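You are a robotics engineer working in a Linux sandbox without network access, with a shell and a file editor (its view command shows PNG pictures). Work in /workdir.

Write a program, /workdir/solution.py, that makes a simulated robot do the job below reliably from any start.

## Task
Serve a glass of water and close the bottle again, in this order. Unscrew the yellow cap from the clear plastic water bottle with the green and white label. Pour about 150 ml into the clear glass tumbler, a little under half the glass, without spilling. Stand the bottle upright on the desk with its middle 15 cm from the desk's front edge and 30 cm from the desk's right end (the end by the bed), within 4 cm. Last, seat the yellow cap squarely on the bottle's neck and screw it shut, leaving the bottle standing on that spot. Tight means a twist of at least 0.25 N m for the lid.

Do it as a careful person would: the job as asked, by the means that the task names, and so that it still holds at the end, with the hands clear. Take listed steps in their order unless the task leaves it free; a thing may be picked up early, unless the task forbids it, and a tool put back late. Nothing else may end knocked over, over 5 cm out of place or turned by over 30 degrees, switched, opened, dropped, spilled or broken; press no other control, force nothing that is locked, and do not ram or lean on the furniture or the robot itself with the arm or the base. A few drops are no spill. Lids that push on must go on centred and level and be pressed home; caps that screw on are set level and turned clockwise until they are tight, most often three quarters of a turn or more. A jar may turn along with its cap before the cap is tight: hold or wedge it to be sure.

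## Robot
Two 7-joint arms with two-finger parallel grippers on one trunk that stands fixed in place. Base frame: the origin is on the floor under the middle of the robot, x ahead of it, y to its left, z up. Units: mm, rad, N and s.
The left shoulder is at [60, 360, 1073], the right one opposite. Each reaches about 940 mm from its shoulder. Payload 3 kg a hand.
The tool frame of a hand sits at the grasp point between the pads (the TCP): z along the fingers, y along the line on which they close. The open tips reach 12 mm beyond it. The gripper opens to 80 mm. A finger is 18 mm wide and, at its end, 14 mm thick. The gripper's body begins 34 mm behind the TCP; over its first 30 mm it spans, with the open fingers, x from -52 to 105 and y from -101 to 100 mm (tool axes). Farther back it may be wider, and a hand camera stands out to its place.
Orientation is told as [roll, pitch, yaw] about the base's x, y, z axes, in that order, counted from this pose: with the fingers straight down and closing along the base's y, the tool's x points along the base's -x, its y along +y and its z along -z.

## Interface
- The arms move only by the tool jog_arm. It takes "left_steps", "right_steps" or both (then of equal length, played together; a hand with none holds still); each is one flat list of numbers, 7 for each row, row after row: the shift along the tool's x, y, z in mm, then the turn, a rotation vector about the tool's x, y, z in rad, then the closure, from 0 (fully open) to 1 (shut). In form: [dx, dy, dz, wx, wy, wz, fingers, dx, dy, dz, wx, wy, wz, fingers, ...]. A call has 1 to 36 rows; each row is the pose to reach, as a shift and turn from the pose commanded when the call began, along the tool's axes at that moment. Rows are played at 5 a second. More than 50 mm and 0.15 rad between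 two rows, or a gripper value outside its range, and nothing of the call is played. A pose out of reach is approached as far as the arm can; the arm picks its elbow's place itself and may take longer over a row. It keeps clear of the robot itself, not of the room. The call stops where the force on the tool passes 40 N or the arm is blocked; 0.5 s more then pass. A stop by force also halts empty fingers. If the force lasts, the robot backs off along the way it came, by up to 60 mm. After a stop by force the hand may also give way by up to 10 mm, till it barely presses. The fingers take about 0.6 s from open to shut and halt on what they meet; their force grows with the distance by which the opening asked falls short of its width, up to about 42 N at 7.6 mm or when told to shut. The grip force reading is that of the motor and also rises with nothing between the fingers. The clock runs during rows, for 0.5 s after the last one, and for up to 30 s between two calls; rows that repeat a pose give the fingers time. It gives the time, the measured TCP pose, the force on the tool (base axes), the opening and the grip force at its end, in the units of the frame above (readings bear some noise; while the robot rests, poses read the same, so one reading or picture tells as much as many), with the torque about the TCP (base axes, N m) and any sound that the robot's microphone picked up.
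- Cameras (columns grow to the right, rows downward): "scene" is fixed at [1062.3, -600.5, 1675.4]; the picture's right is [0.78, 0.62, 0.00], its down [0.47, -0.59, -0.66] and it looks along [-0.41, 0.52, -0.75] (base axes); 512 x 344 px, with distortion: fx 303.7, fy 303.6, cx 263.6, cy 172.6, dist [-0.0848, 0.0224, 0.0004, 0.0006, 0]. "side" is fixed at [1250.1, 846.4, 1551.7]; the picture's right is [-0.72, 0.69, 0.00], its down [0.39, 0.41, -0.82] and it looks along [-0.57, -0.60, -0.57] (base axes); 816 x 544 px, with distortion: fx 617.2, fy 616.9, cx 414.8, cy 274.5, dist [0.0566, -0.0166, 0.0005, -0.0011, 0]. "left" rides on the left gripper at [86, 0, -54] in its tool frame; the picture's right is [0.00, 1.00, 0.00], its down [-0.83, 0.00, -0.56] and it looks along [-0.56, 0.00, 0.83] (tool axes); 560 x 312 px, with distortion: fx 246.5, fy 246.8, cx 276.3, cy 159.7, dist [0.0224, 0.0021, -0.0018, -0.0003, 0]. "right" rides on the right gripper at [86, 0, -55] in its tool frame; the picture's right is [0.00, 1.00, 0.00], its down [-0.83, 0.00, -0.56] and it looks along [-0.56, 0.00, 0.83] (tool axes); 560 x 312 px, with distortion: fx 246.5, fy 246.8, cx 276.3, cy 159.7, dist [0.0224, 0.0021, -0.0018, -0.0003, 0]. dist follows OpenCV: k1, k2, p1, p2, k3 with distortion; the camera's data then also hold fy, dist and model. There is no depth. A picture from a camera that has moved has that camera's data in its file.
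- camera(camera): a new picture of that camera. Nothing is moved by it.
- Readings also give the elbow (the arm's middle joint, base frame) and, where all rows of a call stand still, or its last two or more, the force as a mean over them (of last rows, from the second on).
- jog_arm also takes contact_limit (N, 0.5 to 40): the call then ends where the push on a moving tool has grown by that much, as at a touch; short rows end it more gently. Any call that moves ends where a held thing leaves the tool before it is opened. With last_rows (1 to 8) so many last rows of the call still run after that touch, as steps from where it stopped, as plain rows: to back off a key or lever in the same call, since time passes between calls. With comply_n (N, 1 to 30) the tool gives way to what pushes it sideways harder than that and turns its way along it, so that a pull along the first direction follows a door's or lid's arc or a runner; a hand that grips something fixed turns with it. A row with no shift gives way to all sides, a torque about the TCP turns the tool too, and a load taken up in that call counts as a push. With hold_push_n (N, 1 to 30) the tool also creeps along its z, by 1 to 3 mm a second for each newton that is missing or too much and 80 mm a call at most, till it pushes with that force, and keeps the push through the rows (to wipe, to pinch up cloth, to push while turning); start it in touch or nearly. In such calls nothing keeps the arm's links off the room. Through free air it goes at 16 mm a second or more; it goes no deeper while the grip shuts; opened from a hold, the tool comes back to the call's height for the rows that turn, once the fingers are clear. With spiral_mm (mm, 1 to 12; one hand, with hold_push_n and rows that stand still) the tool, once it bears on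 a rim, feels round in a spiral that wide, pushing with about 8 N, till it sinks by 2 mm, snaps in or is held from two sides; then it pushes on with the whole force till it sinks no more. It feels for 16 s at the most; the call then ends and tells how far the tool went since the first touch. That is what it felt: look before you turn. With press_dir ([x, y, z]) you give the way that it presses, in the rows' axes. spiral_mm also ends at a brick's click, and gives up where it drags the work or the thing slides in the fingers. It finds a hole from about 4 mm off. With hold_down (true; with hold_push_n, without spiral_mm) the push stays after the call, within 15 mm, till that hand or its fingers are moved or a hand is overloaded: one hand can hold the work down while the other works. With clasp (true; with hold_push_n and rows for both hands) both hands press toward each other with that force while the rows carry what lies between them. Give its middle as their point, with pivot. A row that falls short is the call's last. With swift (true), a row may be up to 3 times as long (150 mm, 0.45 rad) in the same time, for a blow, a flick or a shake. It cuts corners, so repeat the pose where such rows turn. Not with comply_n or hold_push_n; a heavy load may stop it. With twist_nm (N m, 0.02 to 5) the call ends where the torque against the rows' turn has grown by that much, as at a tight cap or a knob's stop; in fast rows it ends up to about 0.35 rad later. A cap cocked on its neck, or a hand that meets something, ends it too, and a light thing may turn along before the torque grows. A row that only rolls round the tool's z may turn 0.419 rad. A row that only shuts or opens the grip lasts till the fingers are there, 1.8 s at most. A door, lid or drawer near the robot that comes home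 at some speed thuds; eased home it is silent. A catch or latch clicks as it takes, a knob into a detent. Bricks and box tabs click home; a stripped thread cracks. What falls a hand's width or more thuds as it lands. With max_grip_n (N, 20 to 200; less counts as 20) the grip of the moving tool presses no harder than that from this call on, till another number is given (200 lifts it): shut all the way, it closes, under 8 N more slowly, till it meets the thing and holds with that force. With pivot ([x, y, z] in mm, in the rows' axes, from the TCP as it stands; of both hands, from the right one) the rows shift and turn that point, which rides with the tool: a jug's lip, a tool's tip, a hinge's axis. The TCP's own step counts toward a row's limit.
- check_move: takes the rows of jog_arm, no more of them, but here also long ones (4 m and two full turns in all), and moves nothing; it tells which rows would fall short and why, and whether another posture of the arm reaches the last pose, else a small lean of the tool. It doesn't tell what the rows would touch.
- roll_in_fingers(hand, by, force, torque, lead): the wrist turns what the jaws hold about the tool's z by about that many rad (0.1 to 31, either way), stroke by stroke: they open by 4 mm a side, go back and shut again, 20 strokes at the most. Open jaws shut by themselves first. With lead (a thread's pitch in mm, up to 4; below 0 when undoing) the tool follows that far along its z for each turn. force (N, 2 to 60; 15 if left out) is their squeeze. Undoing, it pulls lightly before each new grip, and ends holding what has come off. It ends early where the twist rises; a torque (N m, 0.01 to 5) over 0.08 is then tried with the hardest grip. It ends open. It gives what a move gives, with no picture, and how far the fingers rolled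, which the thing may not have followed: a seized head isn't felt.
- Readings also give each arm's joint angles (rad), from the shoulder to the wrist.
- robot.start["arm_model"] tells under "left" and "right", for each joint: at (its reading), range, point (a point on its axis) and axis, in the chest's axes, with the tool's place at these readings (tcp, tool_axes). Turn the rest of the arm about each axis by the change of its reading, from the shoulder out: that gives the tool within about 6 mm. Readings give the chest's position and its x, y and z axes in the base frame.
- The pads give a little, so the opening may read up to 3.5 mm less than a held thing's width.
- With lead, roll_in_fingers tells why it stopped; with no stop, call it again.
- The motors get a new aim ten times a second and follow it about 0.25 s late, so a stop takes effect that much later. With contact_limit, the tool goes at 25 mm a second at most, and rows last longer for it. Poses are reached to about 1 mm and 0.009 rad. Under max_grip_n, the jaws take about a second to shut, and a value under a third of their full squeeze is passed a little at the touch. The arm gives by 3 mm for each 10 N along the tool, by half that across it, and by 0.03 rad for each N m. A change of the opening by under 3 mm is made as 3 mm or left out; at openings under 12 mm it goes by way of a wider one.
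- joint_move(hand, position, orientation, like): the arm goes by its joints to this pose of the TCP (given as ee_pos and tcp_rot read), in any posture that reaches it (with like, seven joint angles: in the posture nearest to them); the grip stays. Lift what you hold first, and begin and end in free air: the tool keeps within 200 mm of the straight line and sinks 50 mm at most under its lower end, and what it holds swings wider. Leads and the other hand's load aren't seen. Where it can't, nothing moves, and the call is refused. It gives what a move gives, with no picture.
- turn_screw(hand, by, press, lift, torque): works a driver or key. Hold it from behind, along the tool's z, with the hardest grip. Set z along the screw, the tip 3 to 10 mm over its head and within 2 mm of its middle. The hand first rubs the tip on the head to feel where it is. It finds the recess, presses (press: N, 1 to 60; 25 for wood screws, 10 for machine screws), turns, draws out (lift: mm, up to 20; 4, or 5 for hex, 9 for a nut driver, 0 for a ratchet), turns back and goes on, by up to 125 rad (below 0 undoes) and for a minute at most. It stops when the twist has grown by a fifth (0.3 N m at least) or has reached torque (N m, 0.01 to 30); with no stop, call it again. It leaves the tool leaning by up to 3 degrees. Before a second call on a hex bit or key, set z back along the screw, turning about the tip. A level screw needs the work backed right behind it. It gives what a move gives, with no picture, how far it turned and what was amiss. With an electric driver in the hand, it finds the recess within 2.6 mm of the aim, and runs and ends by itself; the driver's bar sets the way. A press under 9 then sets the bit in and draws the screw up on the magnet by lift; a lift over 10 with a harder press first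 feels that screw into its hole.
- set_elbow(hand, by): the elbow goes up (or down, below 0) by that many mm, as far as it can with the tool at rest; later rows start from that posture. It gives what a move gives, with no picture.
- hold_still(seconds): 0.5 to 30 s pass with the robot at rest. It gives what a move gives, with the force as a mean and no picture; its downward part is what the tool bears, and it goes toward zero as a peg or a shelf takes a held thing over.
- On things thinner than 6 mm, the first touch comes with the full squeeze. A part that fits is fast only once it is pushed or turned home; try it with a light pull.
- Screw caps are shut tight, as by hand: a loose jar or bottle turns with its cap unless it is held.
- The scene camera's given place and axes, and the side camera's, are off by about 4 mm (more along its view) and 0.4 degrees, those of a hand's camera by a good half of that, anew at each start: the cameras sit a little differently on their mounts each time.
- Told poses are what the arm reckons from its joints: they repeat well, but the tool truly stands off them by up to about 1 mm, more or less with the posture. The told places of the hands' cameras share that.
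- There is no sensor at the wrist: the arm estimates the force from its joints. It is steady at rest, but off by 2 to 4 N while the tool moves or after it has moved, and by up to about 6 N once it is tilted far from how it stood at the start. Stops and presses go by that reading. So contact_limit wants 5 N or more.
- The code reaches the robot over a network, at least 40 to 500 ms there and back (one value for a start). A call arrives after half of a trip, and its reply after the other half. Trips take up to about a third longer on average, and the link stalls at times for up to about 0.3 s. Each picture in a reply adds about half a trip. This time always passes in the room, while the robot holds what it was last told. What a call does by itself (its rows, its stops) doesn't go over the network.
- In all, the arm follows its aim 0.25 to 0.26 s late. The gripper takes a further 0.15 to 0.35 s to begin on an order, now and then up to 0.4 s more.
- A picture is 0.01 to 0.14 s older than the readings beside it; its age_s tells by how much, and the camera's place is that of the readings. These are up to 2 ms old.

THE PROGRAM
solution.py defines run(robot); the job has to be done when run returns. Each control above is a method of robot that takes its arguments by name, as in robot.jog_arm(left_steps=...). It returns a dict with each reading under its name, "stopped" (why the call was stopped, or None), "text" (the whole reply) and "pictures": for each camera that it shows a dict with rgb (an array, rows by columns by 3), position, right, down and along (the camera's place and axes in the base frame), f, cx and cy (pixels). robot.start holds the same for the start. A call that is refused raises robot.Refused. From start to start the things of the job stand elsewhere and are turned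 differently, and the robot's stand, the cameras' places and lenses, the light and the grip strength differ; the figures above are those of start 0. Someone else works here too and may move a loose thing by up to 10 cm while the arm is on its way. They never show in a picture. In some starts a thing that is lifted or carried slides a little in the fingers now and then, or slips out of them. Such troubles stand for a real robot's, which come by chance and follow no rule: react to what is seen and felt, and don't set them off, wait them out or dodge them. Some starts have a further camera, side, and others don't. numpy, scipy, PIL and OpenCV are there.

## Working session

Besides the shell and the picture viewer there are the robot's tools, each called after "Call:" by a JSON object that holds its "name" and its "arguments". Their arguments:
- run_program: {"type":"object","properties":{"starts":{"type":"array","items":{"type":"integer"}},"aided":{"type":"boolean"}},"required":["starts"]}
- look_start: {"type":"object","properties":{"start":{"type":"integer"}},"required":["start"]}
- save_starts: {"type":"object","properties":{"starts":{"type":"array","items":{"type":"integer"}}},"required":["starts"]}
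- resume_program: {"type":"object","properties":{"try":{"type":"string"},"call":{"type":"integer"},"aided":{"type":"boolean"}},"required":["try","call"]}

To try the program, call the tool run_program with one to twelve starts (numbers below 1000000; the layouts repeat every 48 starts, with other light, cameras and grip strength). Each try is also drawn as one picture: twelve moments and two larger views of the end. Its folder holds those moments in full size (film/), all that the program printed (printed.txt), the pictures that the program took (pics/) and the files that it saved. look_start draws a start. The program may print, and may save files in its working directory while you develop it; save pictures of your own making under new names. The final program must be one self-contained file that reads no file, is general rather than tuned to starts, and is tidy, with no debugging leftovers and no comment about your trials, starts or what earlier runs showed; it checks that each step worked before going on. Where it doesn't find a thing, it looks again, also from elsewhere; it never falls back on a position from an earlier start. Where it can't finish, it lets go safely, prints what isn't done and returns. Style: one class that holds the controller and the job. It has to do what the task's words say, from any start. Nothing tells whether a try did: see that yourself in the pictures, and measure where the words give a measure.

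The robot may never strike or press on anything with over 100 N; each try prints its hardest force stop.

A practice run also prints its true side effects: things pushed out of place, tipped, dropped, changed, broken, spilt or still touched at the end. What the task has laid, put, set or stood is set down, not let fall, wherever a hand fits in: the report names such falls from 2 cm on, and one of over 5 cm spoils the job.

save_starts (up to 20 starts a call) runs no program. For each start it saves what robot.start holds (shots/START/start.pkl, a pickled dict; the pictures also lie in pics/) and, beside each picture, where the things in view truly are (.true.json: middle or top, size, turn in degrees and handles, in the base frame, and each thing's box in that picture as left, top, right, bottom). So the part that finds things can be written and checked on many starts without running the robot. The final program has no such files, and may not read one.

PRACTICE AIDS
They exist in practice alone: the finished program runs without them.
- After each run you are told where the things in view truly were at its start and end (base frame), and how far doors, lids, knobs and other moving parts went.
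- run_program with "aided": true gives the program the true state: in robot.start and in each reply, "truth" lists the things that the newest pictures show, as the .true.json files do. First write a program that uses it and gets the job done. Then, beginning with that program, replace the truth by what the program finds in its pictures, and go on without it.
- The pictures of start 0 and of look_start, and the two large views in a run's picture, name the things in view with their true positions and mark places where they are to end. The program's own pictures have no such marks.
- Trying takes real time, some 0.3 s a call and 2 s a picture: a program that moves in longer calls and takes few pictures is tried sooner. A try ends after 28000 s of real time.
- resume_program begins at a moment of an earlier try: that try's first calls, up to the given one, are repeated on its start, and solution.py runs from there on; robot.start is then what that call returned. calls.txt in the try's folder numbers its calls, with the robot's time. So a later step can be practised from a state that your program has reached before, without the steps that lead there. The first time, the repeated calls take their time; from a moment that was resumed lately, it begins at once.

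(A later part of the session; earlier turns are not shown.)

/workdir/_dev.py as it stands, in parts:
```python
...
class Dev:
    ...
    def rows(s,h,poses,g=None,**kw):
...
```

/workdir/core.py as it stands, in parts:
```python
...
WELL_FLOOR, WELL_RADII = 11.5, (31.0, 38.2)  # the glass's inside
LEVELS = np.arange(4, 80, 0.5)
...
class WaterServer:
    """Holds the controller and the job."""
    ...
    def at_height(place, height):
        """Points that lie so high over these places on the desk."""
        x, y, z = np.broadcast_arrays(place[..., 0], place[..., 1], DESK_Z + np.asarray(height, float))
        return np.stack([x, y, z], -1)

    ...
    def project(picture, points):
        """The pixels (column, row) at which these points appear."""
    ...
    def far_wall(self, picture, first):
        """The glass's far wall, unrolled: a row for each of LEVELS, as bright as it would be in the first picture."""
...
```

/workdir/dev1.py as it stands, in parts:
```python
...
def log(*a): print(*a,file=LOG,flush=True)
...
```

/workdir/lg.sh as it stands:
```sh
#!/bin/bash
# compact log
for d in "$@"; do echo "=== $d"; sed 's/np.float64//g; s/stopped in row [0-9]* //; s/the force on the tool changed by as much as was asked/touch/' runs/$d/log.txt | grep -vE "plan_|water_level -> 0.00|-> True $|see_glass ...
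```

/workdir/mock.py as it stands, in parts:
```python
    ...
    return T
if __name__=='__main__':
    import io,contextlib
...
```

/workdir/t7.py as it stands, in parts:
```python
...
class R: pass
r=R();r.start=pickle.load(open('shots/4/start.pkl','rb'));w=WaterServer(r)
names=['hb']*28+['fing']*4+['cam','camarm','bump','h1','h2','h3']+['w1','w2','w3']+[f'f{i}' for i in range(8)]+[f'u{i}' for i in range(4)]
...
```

Call:
{"name": "run_program", "arguments": {"starts": [6,9,12,31,4,5,7,11], "aided": true}}

```text
start 6: the program ran to its end; ended at 324 s after 220 calls; force stops 0; side effects: none; picture: runs/019_start6/film.png
truly, at the start (base frame, mm): water bottle middle [713.0, 237.0, 886.0], turned 109.0 degrees; tumbler middle [705.0, 7.0, 826.0], turned -74.0 degrees; front desk strip top [755.0, 185.0, 780.0], turned -90.0 degrees; lid middle [713.0, 237.0, 990.0], turned 109.0 degrees
truly, at the end (base frame, mm): water bottle middle [777.0, -180.0, 886.0], turned 100.0 degrees; tumbler middle [705.0, 7.0, 826.0], turned -74.0 degrees; front desk strip top [755.0, 185.0, 780.0], turned -90.0 degrees; lid middle [777.0, -180.0, 990.0], turned 97.0 degrees
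truly, parts that move: lower blue folder cover turns from 0 (shut) to 178 (open) degrees: -0 at the start, -0 to -0 on the way, -0 at the end; upper blue folder cover turns from 0 (shut) to 178 (open) degrees: -0 at the start, -0 to -0 on the way, -0 at the end; yellow folder cover turns from 0 (shut) to 178 (open) degrees: -0 at the start, -0 to -0 on the way, -0 at the end; number pad dot key slides from 0 (shut) to 3 (open) mm: -0 at the start, -0 to -0 on the way, -0 at the end; number pad zero key slides from 0 (shut) to 3 (open) mm: -0 at the start, -0 to -0 on the way, -0 at the end; right key slides from 0 (shut) to 3 (open) mm: -0 at the start, -0 to -0 on the way, -0 at the end; down key slides from 0 (shut) to 3 (open) mm: -0 at the start, -0 to -0 on the way, -0 at the end; number pad enter key slides from 0 (shut) to 3 (open) mm: -0 at the start, -0 to -0 on the way, -0 at the end
end 4 149 54.0

start 9: the program ran to its end; ended at 255 s after 174 calls; force stops 0; side effects: none; picture: runs/019_start9/film.png
truly, at the start (base frame, mm): water bottle middle [672.0, 303.0, 886.0], turned 52.0 degrees; tumbler middle [752.0, 64.0, 826.0], turned 17.0 degrees; front desk strip top [755.0, 185.0, 780.0], turned -90.0 degrees; lid middle [672.0, 303.0, 990.0], turned 52.0 degrees
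truly, at the end (base frame, mm): water bottle middle [771.0, -172.0, 886.0], turned 22.0 degrees; tumbler middle [752.0, 64.0, 826.0], turned 17.0 degrees; front desk strip top [755.0, 185.0, 780.0], turned -90.0 degrees; lid middle [771.0, -172.0, 990.0], turned 101.0 degrees
truly, parts that move: lower blue folder cover turns from 0 (shut) to 178 (open) degrees: -0 at the start, -0 to -0 on the way, -0 at the end; upper blue folder cover turns from 0 (shut) to 178 (open) degrees: -0 at the start, -0 to -0 on the way, -0 at the end; left key slides from 0 (shut) to 3 (open) mm: -0 at the start, -0 to -0 on the way, -0 at the end; right ctrl key slides from 0 (shut) to 3 (open) mm: -0 at the start, -0 to -0 on the way, -0 at the end; right shift key slides from 0 (shut) to 3 (open) mm: -0 at the start, -0 to -0 on the way, -0 at the end; yellow folder cover turns from 0 (shut) to 178 (open) degrees: -0 at the start, -0 to -0 on the way, -0 at the end; right key slides from 0 (shut) to 3 (open) mm: -0 at the start, -0 to -0 on the way, -0 at the end
end 4 148 53.5

start 12: the program ran to its end; ended at 296 s after 150 calls; force stops 0; side effects: none; picture: runs/019_start12/film.png
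truly, at the start (base frame, mm): water bottle middle [649.0, 271.0, 886.0], turned 3.0 degrees; tumbler middle [690.0, -28.0, 826.0], turned -27.0 degrees; front desk strip top [755.0, 185.0, 780.0], turned -90.0 degrees; lid middle [649.0, 271.0, 990.0], turned 3.0 degrees
truly, at the end (base frame, mm): water bottle middle [769.0, -180.0, 886.0], turned -34.0 degrees; tumbler middle [690.0, -28.0, 826.0], turned -27.0 degrees; front desk strip top [755.0, 185.0, 780.0], turned -90.0 degrees; lid middle [769.0, -180.0, 990.0], turned 88.0 degrees
truly, parts that move: lower blue folder cover turns from 0 (shut) to 178 (open) degrees: -0 at the start, -0 to -0 on the way, -0 at the end; upper blue folder cover turns from 0 (shut) to 178 (open) degrees: -0 at the start, -0 to -0 on the way, -0 at the end; yellow folder cover turns from 0 (shut) to 178 (open) degrees: -0 at the start, -0 to -0 on the way, -0 at the end; number pad dot key slides from 0 (shut) to 3 (open) mm: -0 at the start, -0 to -0 on the way, -0 at the end; number pad zero key slides from 0 (shut) to 3 (open) mm: -0 at the start, -0 to -0 on the way, -0 at the end; right key slides from 0 (shut) to 3 (open) mm: -0 at the start, -0 to -0 on the way, -0 at the end; down key slides from 0 (shut) to 3 (open) mm: -0 at the start, -0 to -0 on the way, -0 at the end; number pad enter key slides from 0 (shut) to 3 (open) mm: -0 at the start, -0 to -0 on the way, -0 at the end
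end 4 153 56.5

start 31: the program ran to its end; ended at 302 s after 163 calls; force stops 0; side effects: none; picture: runs/019_start31/film.png
truly, at the start (base frame, mm): water bottle middle [731.0, 329.0, 886.0], turned -70.0 degrees; tumbler middle [671.0, -20.0, 826.0], turned 147.0 degrees; front desk strip top [755.0, 185.0, 780.0], turned -90.0 degrees; lid middle [731.0, 329.0, 990.0], turned -70.0 degrees
truly, at the end (base frame, mm): water bottle middle [767.0, -178.0, 886.0], turned -124.0 degrees; tumbler middle [671.0, -20.0, 826.0], turned 147.0 degrees; front desk strip top [755.0, 185.0, 780.0], turned -90.0 degrees; lid middle [767.0, -178.0, 990.0], turned -70.0 degrees
truly, parts that move: lower blue folder cover turns from 0 (shut) to 178 (open) degrees: -0 at the start, -0 to -0 on the way, -0 at the end; upper blue folder cover turns from 0 (shut) to 178 (open) degrees: -0 at the start, -0 to -0 on the way, -0 at the end; socket one switch turns from -11 (shut) to 11 (open) degrees: -11 at the start, -11 to -11 on the way, -11 at the end; yellow folder cover turns from 0 (shut) to 178 (open) degrees: -0 at the start, -0 to -0 on the way, -0 at the end; number pad zero key slides from 0 (shut) to 3 (open) mm: -0 at the start, -0 to -0 on the way, -0 at the end
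end 4 154 56.5

start 4: the program ran to its end; ended at 262 s after 144 calls; force stops 0; side effects: none; picture: runs/019_start4/film.png
truly, at the start (base frame, mm): water bottle middle [711.0, 265.0, 886.0], turned -91.0 degrees; tumbler middle [766.0, 5.0, 826.0], turned -15.0 degrees; front desk strip top [805.0, 185.0, 780.0], turned -90.0 degrees; lid middle [711.0, 265.0, 990.0], turned -91.0 degrees
truly, at the end (base frame, mm): water bottle middle [805.0, -166.0, 886.0], turned -102.0 degrees; tumbler middle [766.0, 5.0, 826.0], turned -15.0 degrees; front desk strip top [805.0, 185.0, 780.0], turned -90.0 degrees; lid middle [805.0, -166.0, 990.0], turned -61.0 degrees
truly, parts that move: lower blue folder cover turns from 0 (shut) to 178 (open) degrees: -0 at the start, -0 to -0 on the way, -0 at the end; upper blue folder cover turns from 0 (shut) to 178 (open) degrees: -0 at the start, -0 to -0 on the way, -0 at the end; number pad zero key slides from 0 (shut) to 3 (open) mm: -0 at the start, -0 to -0 on the way, -0 at the end; right key slides from 0 (shut) to 3 (open) mm: -0 at the start, -0 to -0 on the way, -0 at the end; down key slides from 0 (shut) to 3 (open) mm: -0 at the start, -0 to -0 on the way, -0 at the end; number pad dot key slides from 0 (shut) to 3 (open) mm: -0 at the start, -0 to -0 on the way, -0 at the end; number pad enter key slides from 0 (shut) to 3 (open) mm: -0 at the start, -0 to -0 on the way, -0 at the end; yellow folder cover turns from 0 (shut) to 178 (open) degrees: -0 at the start, -0 to -0 on the way, -0 at the end
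end 4 147 53.0

start 5: the program ran to its end; ended at 307 s after 162 calls; force stops 0; side effects: none; picture: runs/019_start5/film.png
truly, at the start (base frame, mm): water bottle middle [687.0, 218.0, 886.0], turned -106.0 degrees; tumbler middle [720.0, -20.0, 826.0], turned -111.0 degrees; front desk strip top [755.0, 185.0, 780.0], turned -90.0 degrees; lid middle [687.0, 218.0, 990.0], turned -107.0 degrees
truly, at the end (base frame, mm): water bottle middle [771.0, -182.0, 886.0], turned -124.0 degrees; tumbler middle [720.0, -20.0, 826.0], turned -111.0 degrees; front desk strip top [755.0, 185.0, 780.0], turned -90.0 degrees; lid middle [771.0, -182.0, 990.0], turned -55.0 degrees
truly, parts that move: lower blue folder cover turns from 0 (shut) to 178 (open) degrees: -0 at the start, -0 to -0 on the way, -0 at the end; upper blue folder cover turns from 0 (shut) to 178 (open) degrees: -0 at the start, -0 to -0 on the way, -0 at the end; yellow folder cover turns from 0 (shut) to 178 (open) degrees: -0 at the start, -0 to -0 on the way, -0 at the end; number pad zero key slides from 0 (shut) to 3 (open) mm: -0 at the start, -0 to -0 on the way, -0 at the end; right key slides from 0 (shut) to 3 (open) mm: -0 at the start, -0 to -0 on the way, -0 at the end; number pad dot key slides from 0 (shut) to 3 (open) mm: -0 at the start, -0 to -0 on the way, -0 at the end; number pad enter key slides from 0 (shut) to 3 (open) mm: -0 at the start, -0 to -0 on the way, -0 at the end; number pad one key slides from 0 (shut) to 3 (open) mm: -0 at the start, -0 to -0 on the way, -0 at the end
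end 4 153 55.5

start 7: the program ran to its end; ended at 294 s after 153 calls; force stops 1, the hardest at 40 N; side effects: none; picture: runs/019_start7/film.png
truly, at the start (base frame, mm): water bottle middle [730.0, 542.0, 886.0], turned 162.0 degrees; tumbler middle [665.0, 246.0, 826.0], turned -50.0 degrees; front desk strip top [705.0, 235.0, 780.0], turned -90.0 degrees; lid middle [730.0, 542.0, 990.0], turned 162.0 degrees
truly, at the end (base frame, mm): water bottle middle [725.0, -132.0, 886.0], turned 115.0 degrees; tumbler middle [665.0, 246.0, 826.0], turned -50.0 degrees; front desk strip top [705.0, 235.0, 780.0], turned -90.0 degrees; lid middle [725.0, -132.0, 990.0], turned -176.0 degrees
truly, parts that move: socket one switch turns from -11 (shut) to 11 (open) degrees: -11 at the start, -11 to -11 on the way, -11 at the end; socket two switch turns from -11 (shut) to 11 (open) degrees: -11 at the start, -11 to -11 on the way, -11 at the end; socket three switch turns from -11 (shut) to 11 (open) degrees: -11 at the start, -11 to -11 on the way, -11 at the end; socket four switch turns from -11 (shut) to 11 (open) degrees: -11 at the start, -11 to -11 on the way, -11 at the end; number pad zero key slides from 0 (shut) to 3 (open) mm: -0 at the start, -0 to -0 on the way, -0 at the end; right key slides from 0 (shut) to 3 (open) mm: -0 at the start, -0 to -0 on the way, -0 at the end; number pad dot key slides from 0 (shut) to 3 (open) mm: -0 at the start, -0 to -0 on the way, -0 at the end; down key slides from 0 (shut) to 3 (open) mm: -0 at the start, -0 to -0 on the way, -0 at the end
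end 4 154 56.5

start 11: the program ran to its end; ended at 248 s after 146 calls; force stops 1, the hardest at 40 N; side effects: none; picture: runs/019_start11/film.png
truly, at the start (base frame, mm): water bottle middle [705.0, 155.0, 886.0], turned -108.0 degrees; tumbler middle [771.0, 20.0, 826.0], turned 5.0 degrees; front desk strip top [805.0, 185.0, 780.0], turned -90.0 degrees; lid middle [705.0, 155.0, 990.0], turned -108.0 degrees
truly, at the end (base frame, mm): water bottle middle [802.0, -166.0, 886.0], turned -108.0 degrees; tumbler middle [771.0, 20.0, 826.0], turned 5.0 degrees; front desk strip top [805.0, 185.0, 780.0], turned -90.0 degrees; lid middle [802.0, -166.0, 990.0], turned -127.0 degrees
truly, parts that move: lower blue folder cover turns from 0 (shut) to 178 (open) degrees: -0 at the start, -0 to -0 on the way, -0 at the end; upper blue folder cover turns from 0 (shut) to 178 (open) degrees: -0 at the start, -0 to -0 on the way, -0 at the end; number pad zero key slides from 0 (shut) to 3 (open) mm: -0 at the start, -0 to -0 on the way, -0 at the end; right key slides from 0 (shut) to 3 (open) mm: -0 at the start, -0 to -0 on the way, -0 at the end; number pad enter key slides from 0 (shut) to 3 (open) mm: -0 at the start, -0 to -0 on the way, -0 at the end; yellow folder cover turns from 0 (shut) to 178 (open) degrees: -0 at the start, -0 to -0 on the way, -0 at the end
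end 4 155 56.0
```

```bash
cd /workdir; for s in 7 11; do grep -B4 -A3 -m1 "passed its limit" runs/019_start$s/log.txt | sed 's/np.float64//g' | cut -c1-290; echo; done; ./lg.sh 019_start6 | cut -c1-150
```

```text
   >> t 121.4 fingers rolled: -6.632 | strokes: 3 | stopped: it has come off its thread and is still held L [629.7, 135.9, 912.4] 57.6 R [631.8, 131.0, 1002.5] 30.8
  #16 see_gap -> 12.66 true [633.0, 133.0, 1023.0] 1
lay_cap_aside t=124.9 top
  put_cap_down t=124.9 [ 706. -311.]
   >> t 132.6 stops so far: 1, the hardest at 40 N | stopped in row 5 (right hand): the force on the tool passed its limit at 40 N (the readings are from after the stop) L [629.7, 135.9, 912.4] 57.6 R [706.6, -311.5, 792.0] 30.4
   >> t 134.2 stops so far: 1, the hardest at 40 N L [629.6, 135.9, 912.4] 57.6 R [706.6, -311.4, 792.0] 55.6
   >> t 135.7 stops so far: 1, the hardest at 40 N L [629.7, 135.9, 912.3] 57.6 R [706.5, -311.2, 827.0] 55.6
  #16 put_cap_down -> True 

    #48 see_ring -> ([ 801.3 -167.9], 0.51) true [803.0, -165.0, 887.0] 1 lid [801.0, -164.0, 1022.0]
    #49 see_ring -> ([ 801.1 -169.9], 0.54) true [803.0, -165.0, 887.0] 1 lid [802.0, -167.0, 1013.0]
   >> t 181.7 stopped in row 8 (right hand): the force on the tool changed by as much as was asked L [799.9, -160.6, 912.4] 56.3 R [801.4, -169.5, 1006.3] 30.4
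    #50 see_gap -> 9.34 true [802.0, -168.0, 1000.0] 0
   >> t 187.3 the right tool went since the first touch: [-1.8, -0.2, -5.6] | stops so far: 1, the hardest at 40 N | stopped in row 1 (left hand): the force on the tool passed its limit at 40 N (the readings are from after the stop) L [799.0, -161.4, 912.2] 56.5 R [799.3, -169.4, 1000.6] 3
    #51 see_gap -> 3.81 true [800.0, -168.0, 994.0] 2
  #51 seat_cap -> True 
  tighten t=187.3

=== 019_start6
survey t=0.0
#2 see_corner -> ([ 630.2 -476.2], 0.99) 
#3 see_cap -> ([ 931.2 -138.3], 0.42) true [713.0, 237.0, 990.0] 0
#3 see_cap -> ([713.7 239.9], 0.89) true [713.0, 237.0, 990.0] 0
#7 sight_bottle -> True true [713.0, 237.0, 886.0] 0 own [715.7 238.6]
#8 sight_bottle -> True true [713.0, 237.0, 886.0] 0 own [714.9 239.3]
#9 sight_bottle -> True true [713.0, 237.0, 886.0] 0 own [715.2 239.6]
#10 sight_held_bottle -> ([7.6 1.3 1.5], 0.88) open 59.0 true [-0.1 -0.3 -0.4] 1
carry t=36.7 [ 705.2 -166.2] -1.16
>> t 42.6 (left hand): the held thing left the tool L [723.2, 215.1, 933.2] 53.8 R [704.4, -121.2, 1090.2] 80.1
regrip t=42.6
>> t 43.8 (left hand): touch L [723.4, 215.1, 933.4] 49.9 R [704.4, -121.0, 1090.1] 80.1
>> t 44.9 (left hand): touch L [723.7, 215.2, 933.4] 49.4 R [704.4, -121.0, 1090.2] 80.1
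#12 sight_bottle -> True true [720.0, 226.0, 886.0] 0 own [725.2 223.9]
#13 sight_bottle -> True true [720.0, 226.0, 886.0] 0 own [722.9 227.7]
#14 sight_held_bottle -> ([7.6 1.4 2.6], 0.83) open 57.7 true [-0.7 -0.5  0.1] 1
#16 sight_held_bottle -> ([ 7.6  5.  -3.8], 0.77) open 57.2 true [-1.4  0.1 -4.9] 0
regrip t=78.9
>> t 81.2 (left hand): touch L [704.3, -162.6, 917.0] 57.2 R [703.9, -121.8, 1090.3] 80.1
#17 sight_bottle -> True true [706.0, -164.0, 886.0] 0 own [ 705.1 -163.6]
#18 sight_bottle -> True true [706.0, -164.0, 886.0] 0 own [ 706.  -164.3]
#19 sight_held_bottle -> ([ 6.3 -0.1  1.3], 0.87) open 57.2 true [-0.5  0.1  0.2] 0
#21 sight_held_bottle -> ([6.3 0.1 1. ], 0.85) open 57.2 true [-0.5 -0.3 -0.2] 0
>> t 98.2 (left hand): touch L [704.0, -162.9, 912.4] 57.2 R [703.0, -115.3, 1216.2] 80.1
#22 see_cap -> ([ 703.5 -168.5], 0.48) true [705.0, -165.0, 990.0] 0
#22 see_gap -> 0.05 true [705.0, -165.0, 990.0] 0
#23 see_cap -> ([ 702.4 -164.2], 0.72) true [705.0, -165.0, 990.0] 0
#23 see_gap -> 0.03 true [705.0, -165.0, 990.0] 0
#24 see_cap -> ([ 706.3 -162.7], 0.74) true [705.0, -165.0, 990.0] 0
#24 see_gap -> 0.08 true [705.0, -165.0, 990.0] 0
#24 centre_over_cap -> [ 705.2 -165.6] err {'left': array([0.  , 3.53, 0.  ]), 'right': array([2.  , 2.39, 0.  ])}
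unscrew t=107.6 [ 705.2 -165.6]
>> t 137.7 fingers rolled: -6.807 | strokes: 3 | stopped: it has come off its thread and is still held L [703.5, -161.4, 912.6] 55.4 R [707.1, -169.6,
#25 see_gap -> 13.09 true [707.0, -169.0, 1023.0] 0
lay_cap_aside t=140.7 top
put_cap_down t=140.7 [ 755.2 -391.2]
>> t 146.3 (right hand): touch L [703.4, -161.4, 912.6] 55.4 R [755.6, -391.4, 791.9] 30.4
#26 see_cap -> ([ 755.9 -390.8], 0.52) true [755.0, -390.0, 786.0] 0
carry t=148.9 [666.3 -97.2] -0.96
#28 sight_held_bottle -> ([ 6.3  1.9 -0. ], 0.68) open 55.4 true [ 3.9 -0.  -0.1] 0
#30 sight_held_bottle -> ([ 6.3 -0.8 -2.2], 0.56) open 55.6 true [ 3.8 -0.1 -2.8] 60
#38 water_level -> 28.50 tilt 74.0 poured 0
#39 water_level -> 34.50 tilt 73.7 poured 70
#40 water_level -> 34.50 tilt 74.7 poured 84
#41 water_level -> 34.50 tilt 75.8 poured 84
#42 water_level -> 34.50 tilt 76.7 poured 102
#43 water_level -> 34.50 tilt 77.7 poured 84
#44 water_level -> 34.50 tilt 78.6 poured 85
#45 water_level -> 34.50 tilt 79.6 poured 84
#46 water_level -> 36.00 tilt 80.5 poured 85
#47 water_level -> 38.50 tilt 81.5 poured 90
#48 water_level -> 40.50 tilt 82.4 poured 106
#49 water_level -> 40.50 tilt 83.3 poured 114
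#50 water_level -> 40.50 tilt 83.9 poured 123
#51 water_level -> 43.50 tilt 85.2 poured 104
#52 water_level -> 48.50 tilt 85.7 poured 120
#53 water_level -> 50.50 tilt 85.9 poured 133
#54 water_level -> 54.00 tilt 85.9 poured 143
#54 meter -> None poured 149 level 54.0 145
#55 sight_held_bottle -> ([ 6.3  0.6 -2.6], 0.80) open 55.6 true [ 3.8  0.7 -2.4] 1
#55 pour -> None poured 149 level 54.0 145
carry t=200.8 [ 775.2 -181.2] -1.12
#56 sight_held_bottle -> ([ 6.3 -0.  -3.5], 0.77) open 55.4 true [ 3.9 -0.2 -3.5] 0
regrip t=210.4
>> t 213.4 (left hand): touch L [774.5, -177.5, 915.1] 55.4 R [703.9, -153.0, 1072.9] 55.4
#57 sight_bottle -> True true [778.0, -184.0, 886.0] 0 own [ 775.2 -184.1]
#58 sight_bottle -> True true [778.0, -184.0, 886.0] 0 own [ 775.7 -184.7]
#59 sight_held_bottle -> ([4.7 0.3 1.2], 0.92) open 55.9 true [-0.8  1.2  0.6] 1
#60 sight_held_bottle -> ([ 4.7 -2.8 -8.2], 0.32) open 49.9 true [ -1.5  -0.5 -21.1] 1
regrip t=227.4
>> t 228.9 (left hand): touch L [773.9, -178.2, 933.6] 49.7 R [535.5, -160.9, 1158.8] 55.4
>> t 230.3 (left hand): touch L [774.1, -178.1, 933.7] 49.4 R [535.6, -160.9, 1158.7] 55.4
#61 sight_bottle -> True true [774.0, -184.0, 886.0] 0 own [ 771.8 -183.9]
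#62 sight_bottle -> True true [774.0, -184.0, 886.0] 0 own [ 772.7 -185.2]
#63 sight_held_bottle -> ([ 5.1  0.1 -0.4], 0.91) open 55.9 true [-0.7  0.4 -0.7] 1
#64 sight_held_bottle -> ([ 5.2 -0.1  0. ], 0.89) open 55.4 true [-0.7  0.5 -0.5] 1
regrip t=243.5
>> t 246.3 (left hand): touch L [774.7, -177.8, 913.1] 55.4 R [535.6, -160.8, 1158.8] 55.4
#65 sight_bottle -> True true [778.0, -180.0, 886.0] 0 own [ 775.8 -179.9]
#66 sight_bottle -> True true [778.0, -180.0, 886.0] 0 own [ 776.3 -180.3]
#67 sight_held_bottle -> ([ 5.3 -0.4  1. ], 0.89) open 56.4 true [-0.3  0.1  0.4] 1
#68 see_cap -> ([ 754.7 -390.7], 0.90) true [755.0, -390.0, 786.0] 0
#69 see_ring -> ([ 777.2 -180.2], 0.68) true [777.0, -180.0, 887.0] 1 lid [776.0, -180.0, 1020.0]
#70 see_ring -> ([ 776.9 -180.5], 0.70) true [777.0, -180.0, 887.0] 1 lid [777.0, -179.0, 1012.0]
>> t 272.7 (right hand): touch L [774.5, -176.7, 911.4] 55.4 R [777.0, -180.4, 999.8] 30.7
#71 see_gap -> 3.36 true [777.0, -180.0, 993.0] 0
>> t 310.5 fingers rolled: 4.398 | strokes: 5 | stopped: the twist at the wrist rose to the torque asked for L [774.6, -176.8, 911.2] 55.4 R [776.1, -
#72 see_cap -> ([ 776.1 -180.7], 0.57) true [776.0, -180.0, 990.0] 0
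#72 see_gap -> 0.03 true [776.0, -180.0, 990.0] 0
#73 see_cap -> ([ 778.6 -178.4], 0.65) true [777.0, -180.0, 990.0] 0
#73 see_gap -> 0.49 true [777.0, -180.0, 990.0] 0
```

```bash
cd /workdir && cat > wl.py <<'E'
import pickle,glob,numpy as np,sys,cv2
from core import *
class R: pass
r=R();r.start=pickle.load(open('shots/4/start.pkl','rb'));w=WaterServer(r)
def load(run): return [pickle.load(open(f,'rb')) for f in sorted(glob.glob(f'runs/{run}/*meter*.pkl'))]
if __name__=='__main__':
    D=load(sys.argv[1]);w.glass=D[0]['own']['glass'];idx=eval(sys.argv[2]);rows=[];walls=[]
    for k in idx:
        p=D[k]['pic'];u,v=w.project(p,w.at_height(w.glass,55)).astype(int)
        im=np.pad(p['rgb'],((100,100),(100,100),(0,0)))[v+100-75:v+100+65,u+100-55:u+100+55]
        im=cv2.resize(im,None,fx=2.4,fy=2.4,interpolation=cv2.INTER_CUBIC);cv2.putText(im,f"{k} {np.degrees(D[k]['own']['tilt']):.1f}",(3,14),0,.5,(255,0,0),1)
        wl=np.clip(np.exp(w.far_wall(p,D[0]['pic']))-25,0,255).astype(np.uint8)[::-1];wl=cv2.resize(wl,(im.shape[1],152),interpolation=cv2.INTER_NEAREST)
        rows.append(np.vstack([im,wl]))
    n=(len(rows)+1)//2;rows+=[0*rows[0]]*(2*n-len(rows))
    cv2.imwrite('/tmp/wl.png',np.vstack([np.hstack(rows[:n]),np.hstack(rows[n:])])[...,::-1])
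E
python3 wl.py 019_start6 "[0,5,6,7,8,9,12,14,16,18,20,23]"
```

```text
(no output)
```

View /tmp/wl.png

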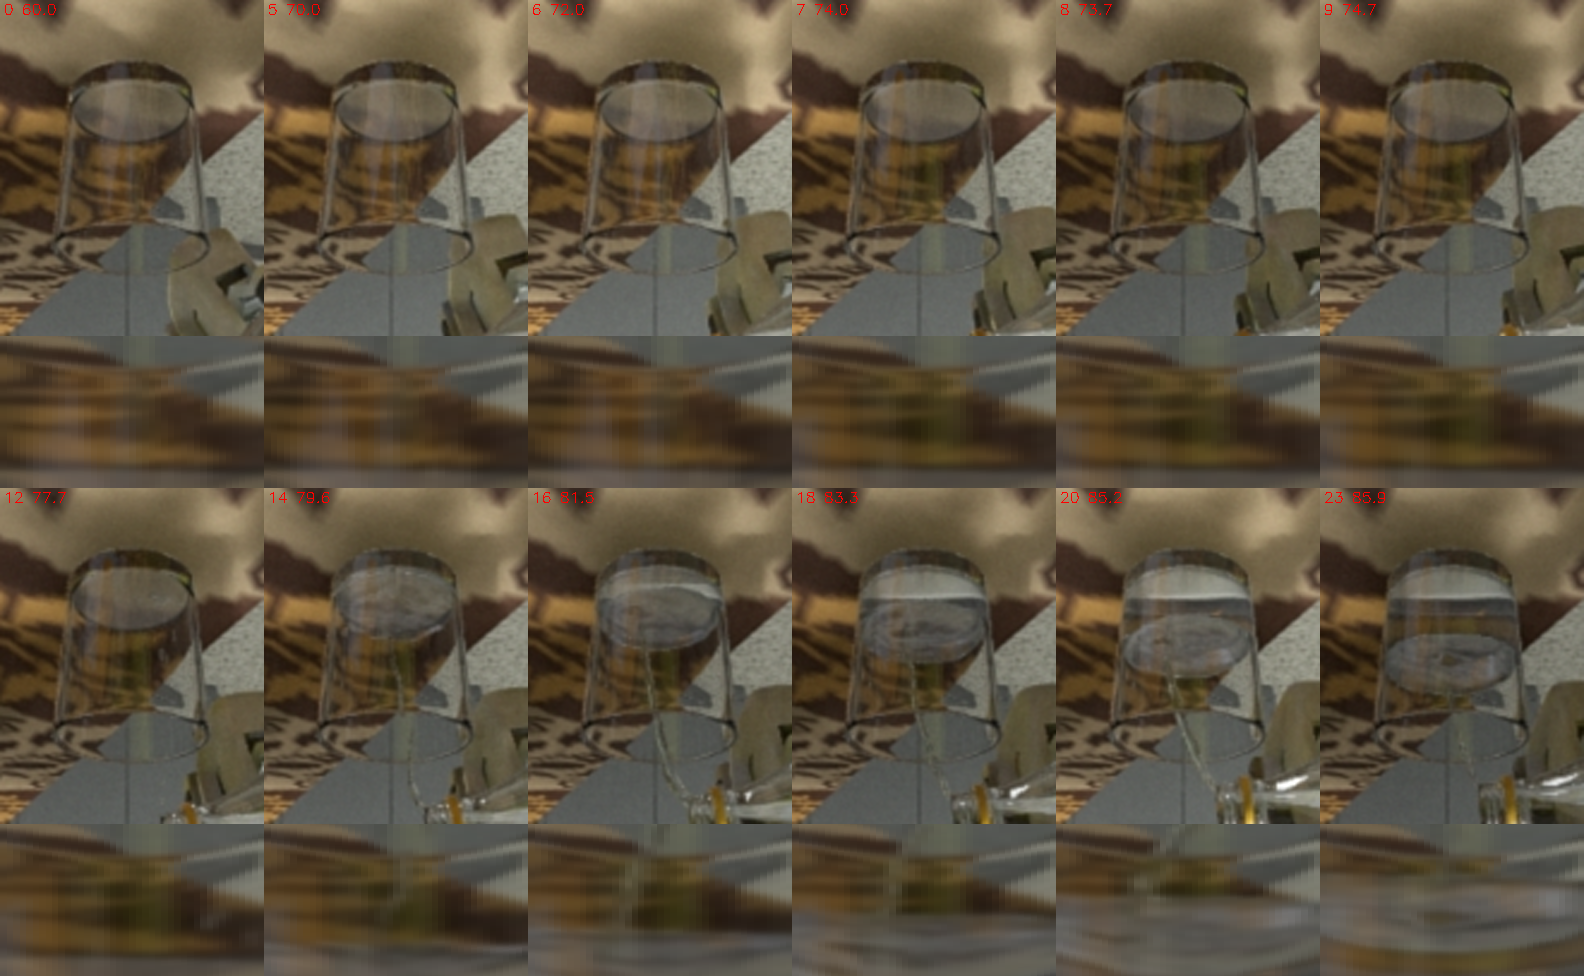

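```bash
cd /workdir && cat > ky.py <<'E'
from wl import *
import os
runs=[os.path.basename(d) for d in sorted(glob.glob('runs/0*_start*')) if int(os.path.basename(d)[:3])>=16 and len(glob.glob(d+'/*meter*.pkl'))>5]
def seq(run):
    f=f'/tmp/seq_{run}.pkl'
    if not os.path.exists(f):
        D=load(run);w.glass=D[0]['own']['glass']
        pickle.dump(dict(W=np.array([w.far_wall(d['pic'],D[0]['pic']) for d in D]),tilt=np.array([d['own']['tilt'] for d in D]),t=np.array([d['st']['t'] for d in D]),level=np.array([d['own']['level'] for d in D])),open(f,'wb'))
    return pickle.load(open(f,'rb'))
def sheet(levels,runs=runs,per=4):
    tiles=[]
    for run in runs:
        S=seq(run);W=S['W'][-20:];L=levels(S)[-20:]
        im=np.hstack([np.clip((np.exp(x)-25)*1.5,0,255)[::-1,::2][:,:20] for x in W]).astype(np.uint8)
        im=np.pad(im,((0,0),(400-im.shape[1],0),(0,0)));im=np.ascontiguousarray(im)
        for k,l in enumerate(L):
            x=400-20*len(L)+20*k
            if l: y=int((79.5-l)*2);im[y,x+6:x+14]=(255,0,0)
        cv2.putText(im,run,(3,12),0,.45,(255,255,0),1);tiles.append(np.pad(im,((0,4),(0,4),(0,0)),constant_values=255))
    tiles+=[0*tiles[0]]*(-len(tiles)%per)
    cv2.imwrite('/tmp/wl.png',np.vstack([np.hstack(tiles[i:i+per]) for i in range(0,len(tiles),per)])[...,::-1])
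if __name__=='__main__': sheet(lambda S:np.append(S['level'][1:],0))
E
python3 ky.py
```

```text
(no output)
```

View /tmp/wl.png

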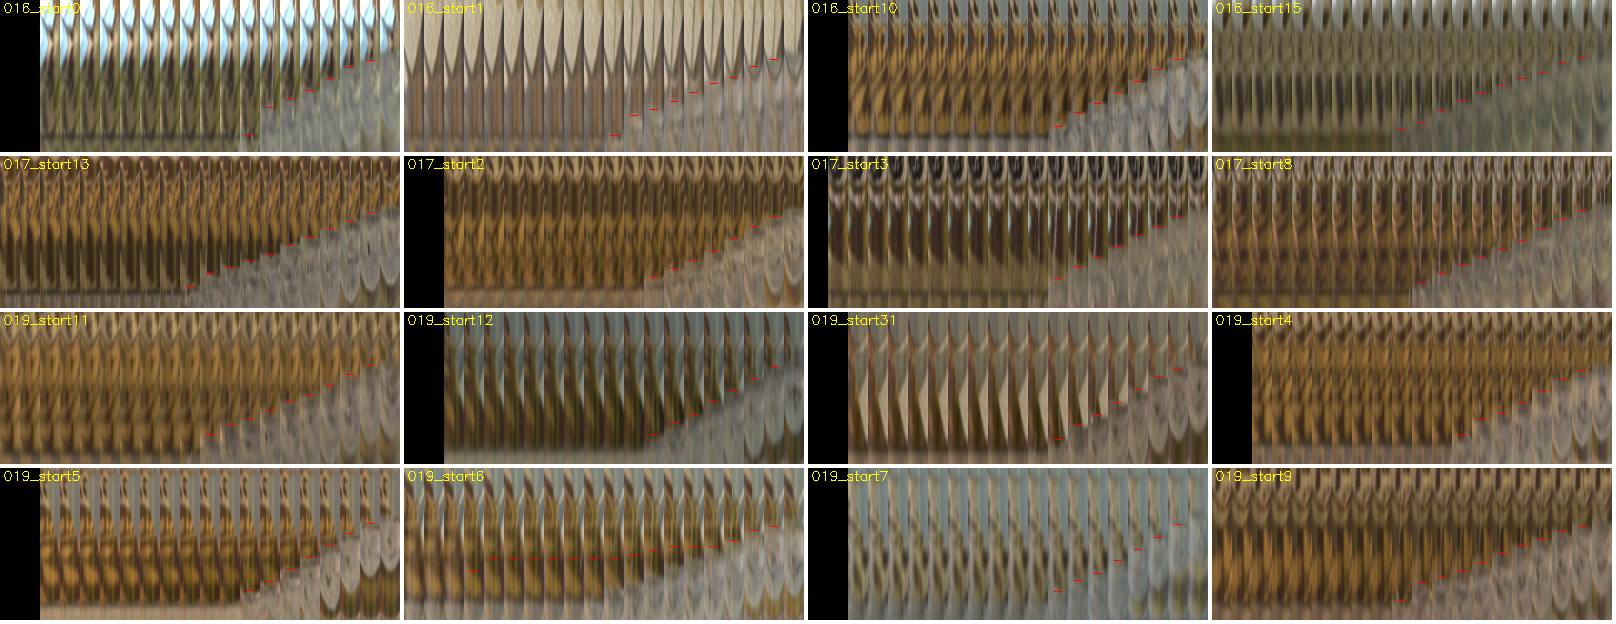

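```bash
cd /workdir && cat > ky2.py <<'E'
from ky import *
np.set_printoptions(precision=2,suppress=True,linewidth=200)
for run in runs:
    S=seq(run);W=S['W'];L=S['level'][-1];k=len(W)-2
    water=W[k][(LEVELS<L-3)&(LEVELS>L-14)].reshape(-1,3);bottom=W[0][LEVELS<8].reshape(-1,3);dry=W[0][(LEVELS>14)&(LEVELS<60)].reshape(-1,3)
    wm=np.median(water,0);bm=np.median(bottom,0)
    steps=np.median(np.linalg.norm(np.diff(W[:8],axis=0),axis=-1),axis=(1,2))
    print(run.ljust(12),'water',wm,'spread',np.median(np.linalg.norm(water-wm,axis=1)).round(2),'bottom-water',bm-wm,'dry-water',np.percentile(np.linalg.norm(dry-wm,axis=1),[20,50]),'noise',steps.max().round(2),'onset',np.degrees(S['tilt'][np.argmax(S['level']>0)-1]).round(1),'end',np.degrees(S['tilt'][-1]).round(1))
E
python3 ky2.py
```

```text
016_start0   water [4.74 4.73 4.66] spread 0.07 bottom-water [-0.16 -0.21 -0.37] dry-water [0.39 0.57] noise 0.02 onset 80.1 end 86.7
016_start1   water [4.77 4.7  4.61] spread 0.14 bottom-water [-0.14 -0.16 -0.23] dry-water [0.24 0.38] noise 0.02 onset 80.1 end 86.6
016_start10  water [4.75 4.7  4.63] spread 0.11 bottom-water [-0.09 -0.12 -0.19] dry-water [0.42 0.59] noise 0.02 onset 80.1 end 86.3
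016_start15  water [4.6  4.58 4.42] spread 0.05 bottom-water [-0.26 -0.3  -0.45] dry-water [0.16 0.3 ] noise 0.02 onset 80.1 end 86.7
017_start13  water [4.71 4.64 4.55] spread 0.1 bottom-water [-0.14 -0.19 -0.24] dry-water [0.44 0.67] noise 0.03 onset 80.1 end 86.7
017_start2   water [4.77 4.67 4.51] spread 0.1 bottom-water [-0.1  -0.18 -0.22] dry-water [0.51 0.69] noise 0.03 onset 80.1 end 86.5
017_start3   water [4.69 4.62 4.48] spread 0.05 bottom-water [-0.13 -0.19 -0.31] dry-water [0.3  0.55] noise 0.04 onset 82.1 end 87.4
017_start8   water [4.65 4.58 4.45] spread 0.07 bottom-water [-0.08 -0.18 -0.37] dry-water [0.38 0.57] noise 0.03 onset 80.1 end 86.1
019_start11  water [4.67 4.57 4.43] spread 0.13 bottom-water [-0.04 -0.11 -0.18] dry-water [0.33 0.44] noise 0.02 onset 82.1 end 87.6
019_start12  water [4.54 4.53 4.47] spread 0.1 bottom-water [0.15 0.11 0.02] dry-water [0.37 0.66] noise 0.02 onset 80.1 end 86.6
019_start31  water [4.64 4.54 4.44] spread 0.1 bottom-water [ 0.01 -0.03 -0.1 ] dry-water [0.17 0.44] noise 0.02 onset 80.1 end 86.7
019_start4   water [4.77 4.67 4.56] spread 0.1 bottom-water [-0.15 -0.18 -0.24] dry-water [0.48 0.64] noise 0.03 onset 80.1 end 85.9
019_start5   water [4.81 4.72 4.62] spread 0.06 bottom-water [ 0.11  0.05 -0.05] dry-water [0.45 0.68] noise 0.02 onset 80.1 end 86.3
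019_start6   water [4.79 4.74 4.64] spread 0.07 bottom-water [-0.02 -0.06 -0.08] dry-water [0.31 0.52] noise 0.11 onset 74.0 end 85.9
019_start7   water [4.69 4.7  4.67] spread 0.09 bottom-water [-0.11 -0.14 -0.16] dry-water [0.1  0.21] noise 0.02 onset 80.1 end 86.8
019_start9   water [4.7  4.61 4.49] spread 0.08 bottom-water [-0.07 -0.14 -0.2 ] dry-water [0.41 0.57] noise 0.03 onset 80.1 end 86.3
```

```bash
cd /workdir && cat > ky3.py <<'E'
from ky import *
np.set_printoptions(precision=1,suppress=True,linewidth=220)
GREY=np.array([4.7,4.65,4.55])
def det(wall,dry,first,last,veto,unb,col):
    d=wall-dry
    if col:
        top=(LEVELS>max(last,WELL_FLOOR)+12)&(LEVELS<max(last,WELL_FLOOR)+30);m=np.median(d[top],0)
        size=np.minimum(np.linalg.norm(d,axis=-1),np.linalg.norm(d-m,axis=-1))
    else: size=np.linalg.norm(d,axis=-1)
    c=np.clip((size-.11)/.06,-1,1)
    if veto:
        off=np.linalg.norm(wall-GREY,axis=-1)
        if veto==1: c=np.where((off>.3)&(off>np.linalg.norm(dry-GREY,axis=-1)+.05),-1,c)
        else: c=np.where(off>np.maximum(veto,.7*np.linalg.norm(dry-GREY,axis=-1)),-1,c)
    wet=np.cumsum(c.mean(1)*(LEVELS>max(first,WELL_FLOOR-3)))/2
    wet[LEVELS<last-3]=-np.inf
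    if unb and LEVELS[np.argmax(wet)]>max(last,WELL_FLOOR)+unb and wet.max()>1: return last
    wet[LEVELS>max(last,WELL_FLOOR)+18]=-np.inf
    return LEVELS[np.argmax(wet)]-1 if wet.max()>1 else first
def track(W,*o):
    dry=W[0].copy();l=0;out=[0]
    for x in W[1:]:
        l=det(x,dry,0,l,*o);m=LEVELS>(l+7 if l else 0);dry[m]+=.7*(x-dry)[m];out.append(l)
    return np.array(out)
if __name__=='__main__':
  S6=seq('019_start6');lin=lambda x:np.exp(x);ev=lin(S6['W'][7])-lin(S6['W'][6])
  for o in ((0,0,0),(1,0,0),(.35,0,0),(.45,0,0),(0,18,0),(0,0,1),(1,0,1),(.4,0,1),(.4,18,1)):
    errs=[];clean=[]
    for run in runs:
        W=seq(run)['W'];base=track(W,0,0,0);t=track(W,*o)
        if run=='019_start6': six=t[6:];continue
        clean.append(np.abs(t-base)[-6:].max())
        for back in (3,5,8,11):
            for sg in (1,-1,1.6,-1.6):
                V=W.copy();V[-back:]=np.log(np.maximum(lin(W[-back:])+sg*ev,26));errs.append((track(V,*o)-base)[-3:].mean())
    print(o,'clean',np.max(clean),np.mean(clean).round(2),'event',np.percentile(errs,[0,5,50,90,97,100]),'six',six)
E
python3 ky3.py
```

```text
(0, 0, 0) clean 0.0 0.0 event [-0.3  0.   1.2  9.8 11.8 13.8] six [ 0.  28.5 34.5 34.5 34.5 34.5 34.5 34.5 34.5 36.  38.5 40.5 40.5 40.5 43.5 48.5 50.5 54. ]
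(1, 0, 0) clean 6.0 1.17 event [-51.   -5.5  -0.2   0.2   0.8   5.2] six [ 0.  11.5 11.5 11.5 11.5 11.5 11.5 13.  20.  23.5 27.  31.5 35.  38.5 43.5 48.5 50.5 53.5]
(0.35, 0, 0) clean 33.5 3.9 event [-51.  -38.2  -1.   -0.5  -0.3   1.2] six [ 0.  11.  11.5 11.  11.  11.  11.  12.5 19.5 22.5 25.5 30.5 34.5 38.  43.  48.  50.  53.5]
(0.45, 0, 0) clean 5.5 1.5 event [-50.7  -4.   -0.8  -0.3   0.1   2.2] six [ 0.  11.5 11.5 11.5 11.5 11.5 11.5 13.  20.  23.  25.5 30.5 34.5 38.  43.  48.  50.5 53.5]
(0, 18, 0) clean 0.0 0.0 event [-51.7 -31.1   0.    1.8   6.8  10.8] six [ 0.   0.   0.   0.   0.   0.   0.  14.  20.  23.5 27.  31.5 35.  38.5 43.5 48.5 50.5 54. ]
(0, 0, 1) clean 0.5 0.3 event [-1.  -0.3  0.   3.8  6.6  8.7] six [ 0.  12.5 16.5 18.5 18.5 18.5 18.5 18.5 20.  23.  27.  31.5 35.  38.5 43.5 48.5 50.5 54. ]
(1, 0, 1) clean 6.0 1.3 event [-51.  -36.   -0.2   0.    0.3   1.3] six [ 0.   0.   0.   0.   0.   0.   0.  13.5 20.  23.5 27.  31.5 35.  38.5 43.5 48.5 50.5 53.5]
(0.4, 0, 1) clean 33.5 3.87 event [-51.  -46.3  -1.   -0.5  -0.3   0.7] six [ 0.  11.   0.   0.   0.   0.   0.  12.5 19.5 22.5 25.5 30.5 34.  38.  43.  48.  50.  53. ]
(0.4, 18, 1) clean 33.5 3.87 event [-51.  -46.3  -1.   -0.5  -0.3   0.7] six [ 0.  11.   0.   0.   0.   0.   0.  12.5 19.5 22.5 25.5 30.5 34.  38.  43.  48.  50.  53. ]
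```

```bash
cd /workdir && cat > ky4.py <<'E'
from ky import *
tiles=[]
for run in runs:
    S=seq(run);W=S['W'];L=np.append(S['level'][1:],0)[-20:]
    cs=[]
    for lag in (1,2):
        d=np.linalg.norm(W-W[np.maximum(np.arange(len(W))-lag,0)],axis=-1);cs.append(np.clip((d-.04)/.08,0,1).mean(-1)[-20:])
    im=np.repeat(np.stack(cs,1).reshape(-1,len(LEVELS)).T[::-1],10,1);im=np.ascontiguousarray(np.repeat(np.pad((255*im).astype(np.uint8),((0,0),(400-im.shape[1],0)))[...,None],3,2))
    for k,l in enumerate(L):
        x=400-20*len(L)+20*k
        if l: y=int((79.5-l)*2);im[y,x+6:x+14]=(255,0,0)
    cv2.putText(im,run,(3,12),0,.45,(255,255,0),1);tiles.append(np.pad(im,((0,4),(0,4),(0,0)),constant_values=255))
cv2.imwrite('/tmp/wl.png',np.vstack([np.hstack(tiles[i:i+4]) for i in range(0,len(tiles),4)])[...,::-1])
E
python3 ky4.py
```

```text
(no output)
```

View /tmp/wl.png

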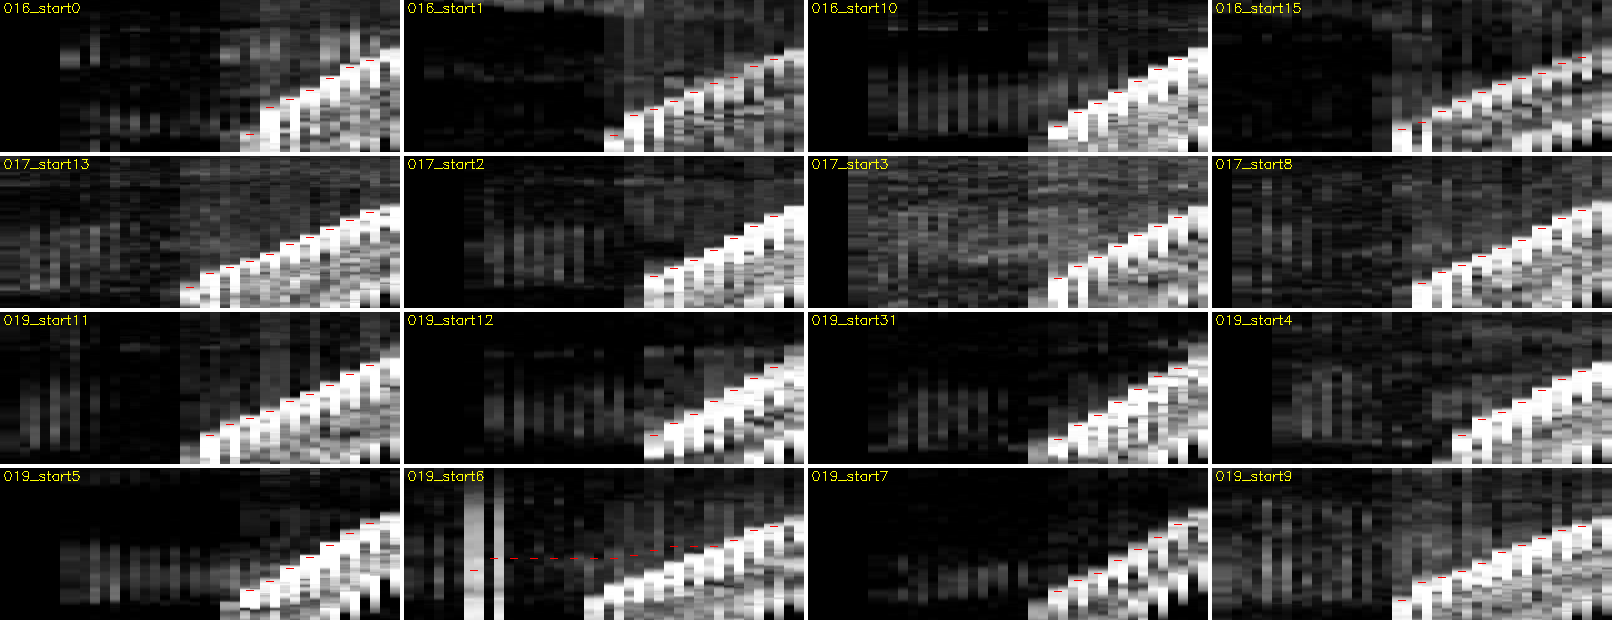

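```bash
cd /workdir && cat > ky5.py <<'E'
from ky import *
from ky3 import track
np.set_printoptions(precision=2,suppress=True,linewidth=220)
def edge(walls,lo=.04,hi=.08,below=4,fade=8):
    changed=np.clip((np.linalg.norm(walls[-1]-np.array(walls[-3:-1]),axis=-1)-lo)/hi,0,1).mean(-1)
    over=LEVELS[:,None]-LEVELS[(LEVELS>WELL_FLOOR)&(LEVELS<70)]
    under,clear=(over<=0)&(over>-below),(over>0)*np.exp(-over/fade)
    e=(changed@(under/under.sum(0)-clear/clear.sum(0))).max(0)
    return LEVELS[(LEVELS>WELL_FLOOR)&(LEVELS<70)][np.argmax(e)],e.max()
if __name__=='__main__':
  for o in ((.04,.08,4,8),(.05,.1,4,8),(.04,.14,3.5,8),(.03,.1,3,6)):
    drys=[];wets=[];diffs=[]
    for run in runs:
        W=seq(run)['W'];base=track(W,0,18,0);E=np.array([edge(W[:k+1],*o) for k in range(1,len(W))]);b=base[1:];k0=np.argmax(b>0)
        drys.append(E[:k0-1,1].max());wets.append(E[k0+1:,1].min());diffs.append((E[k0+1:,0]-b[k0+1:]))
    print(o,'\n dry',np.array(drys),'\n wet',np.array(wets),'\n diff',np.array([d[-4:].mean() for d in diffs]),np.concatenate(diffs).min(),np.concatenate(diffs).max())
E
python3 ky5.py
```

```text
(0.04, 0.08, 4, 8) 
 dry [0.26 0.1  0.17 0.06 0.32 0.21 0.21 0.2  0.14 0.17 0.16 0.22 0.21 0.25 0.25 0.26] 
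 wet [0.57 0.42 0.72 0.43 0.66 0.72 0.53 0.61 0.62 0.48 0.5  0.69 0.67 0.6  0.64 0.61] 
 diff [0.75 0.75 0.88 1.62 0.75 0.88 1.   1.   0.75 0.88 0.38 0.88 1.12 0.88 1.12 0.62] -1.0 2.0
(0.05, 0.1, 4, 8) 
 dry [0.18 0.07 0.17 0.04 0.26 0.18 0.21 0.16 0.13 0.14 0.14 0.16 0.19 0.26 0.21 0.19] 
 wet [0.6  0.41 0.75 0.37 0.7  0.74 0.58 0.63 0.63 0.47 0.48 0.74 0.7  0.61 0.57 0.64] 
 diff [ 0.62  0.62  0.62  1.38  0.62  0.75  0.62  0.75  0.38 -1.12  0.12  0.75  0.38  0.75  0.88  0.5 ] -6.0 2.0
(0.04, 0.14, 3.5, 8) 
 dry [0.16 0.07 0.16 0.04 0.22 0.16 0.2  0.14 0.11 0.14 0.12 0.16 0.17 0.25 0.18 0.17] 
 wet [0.59 0.4  0.73 0.36 0.69 0.73 0.56 0.61 0.61 0.46 0.46 0.73 0.7  0.59 0.53 0.63] 
 diff [  0.38   0.5    0.62 -14.88   0.38   0.38   0.62   0.5    0.25  -1.25  -0.12   0.25   0.75   0.12   0.62  -0.12] -31.5 1.5
(0.03, 0.1, 3, 6) 
 dry [0.24 0.11 0.15 0.09 0.3  0.19 0.21 0.18 0.13 0.15 0.19 0.22 0.18 0.2  0.23 0.26] 
 wet [0.51 0.37 0.68 0.38 0.61 0.67 0.48 0.56 0.56 0.42 0.44 0.65 0.61 0.55 0.56 0.54] 
 diff [0.75 0.75 0.88 1.5  0.75 0.88 0.88 1.   0.75 0.88 0.12 0.75 0.88 0.75 0.88 0.62] -1.0 2.0
```

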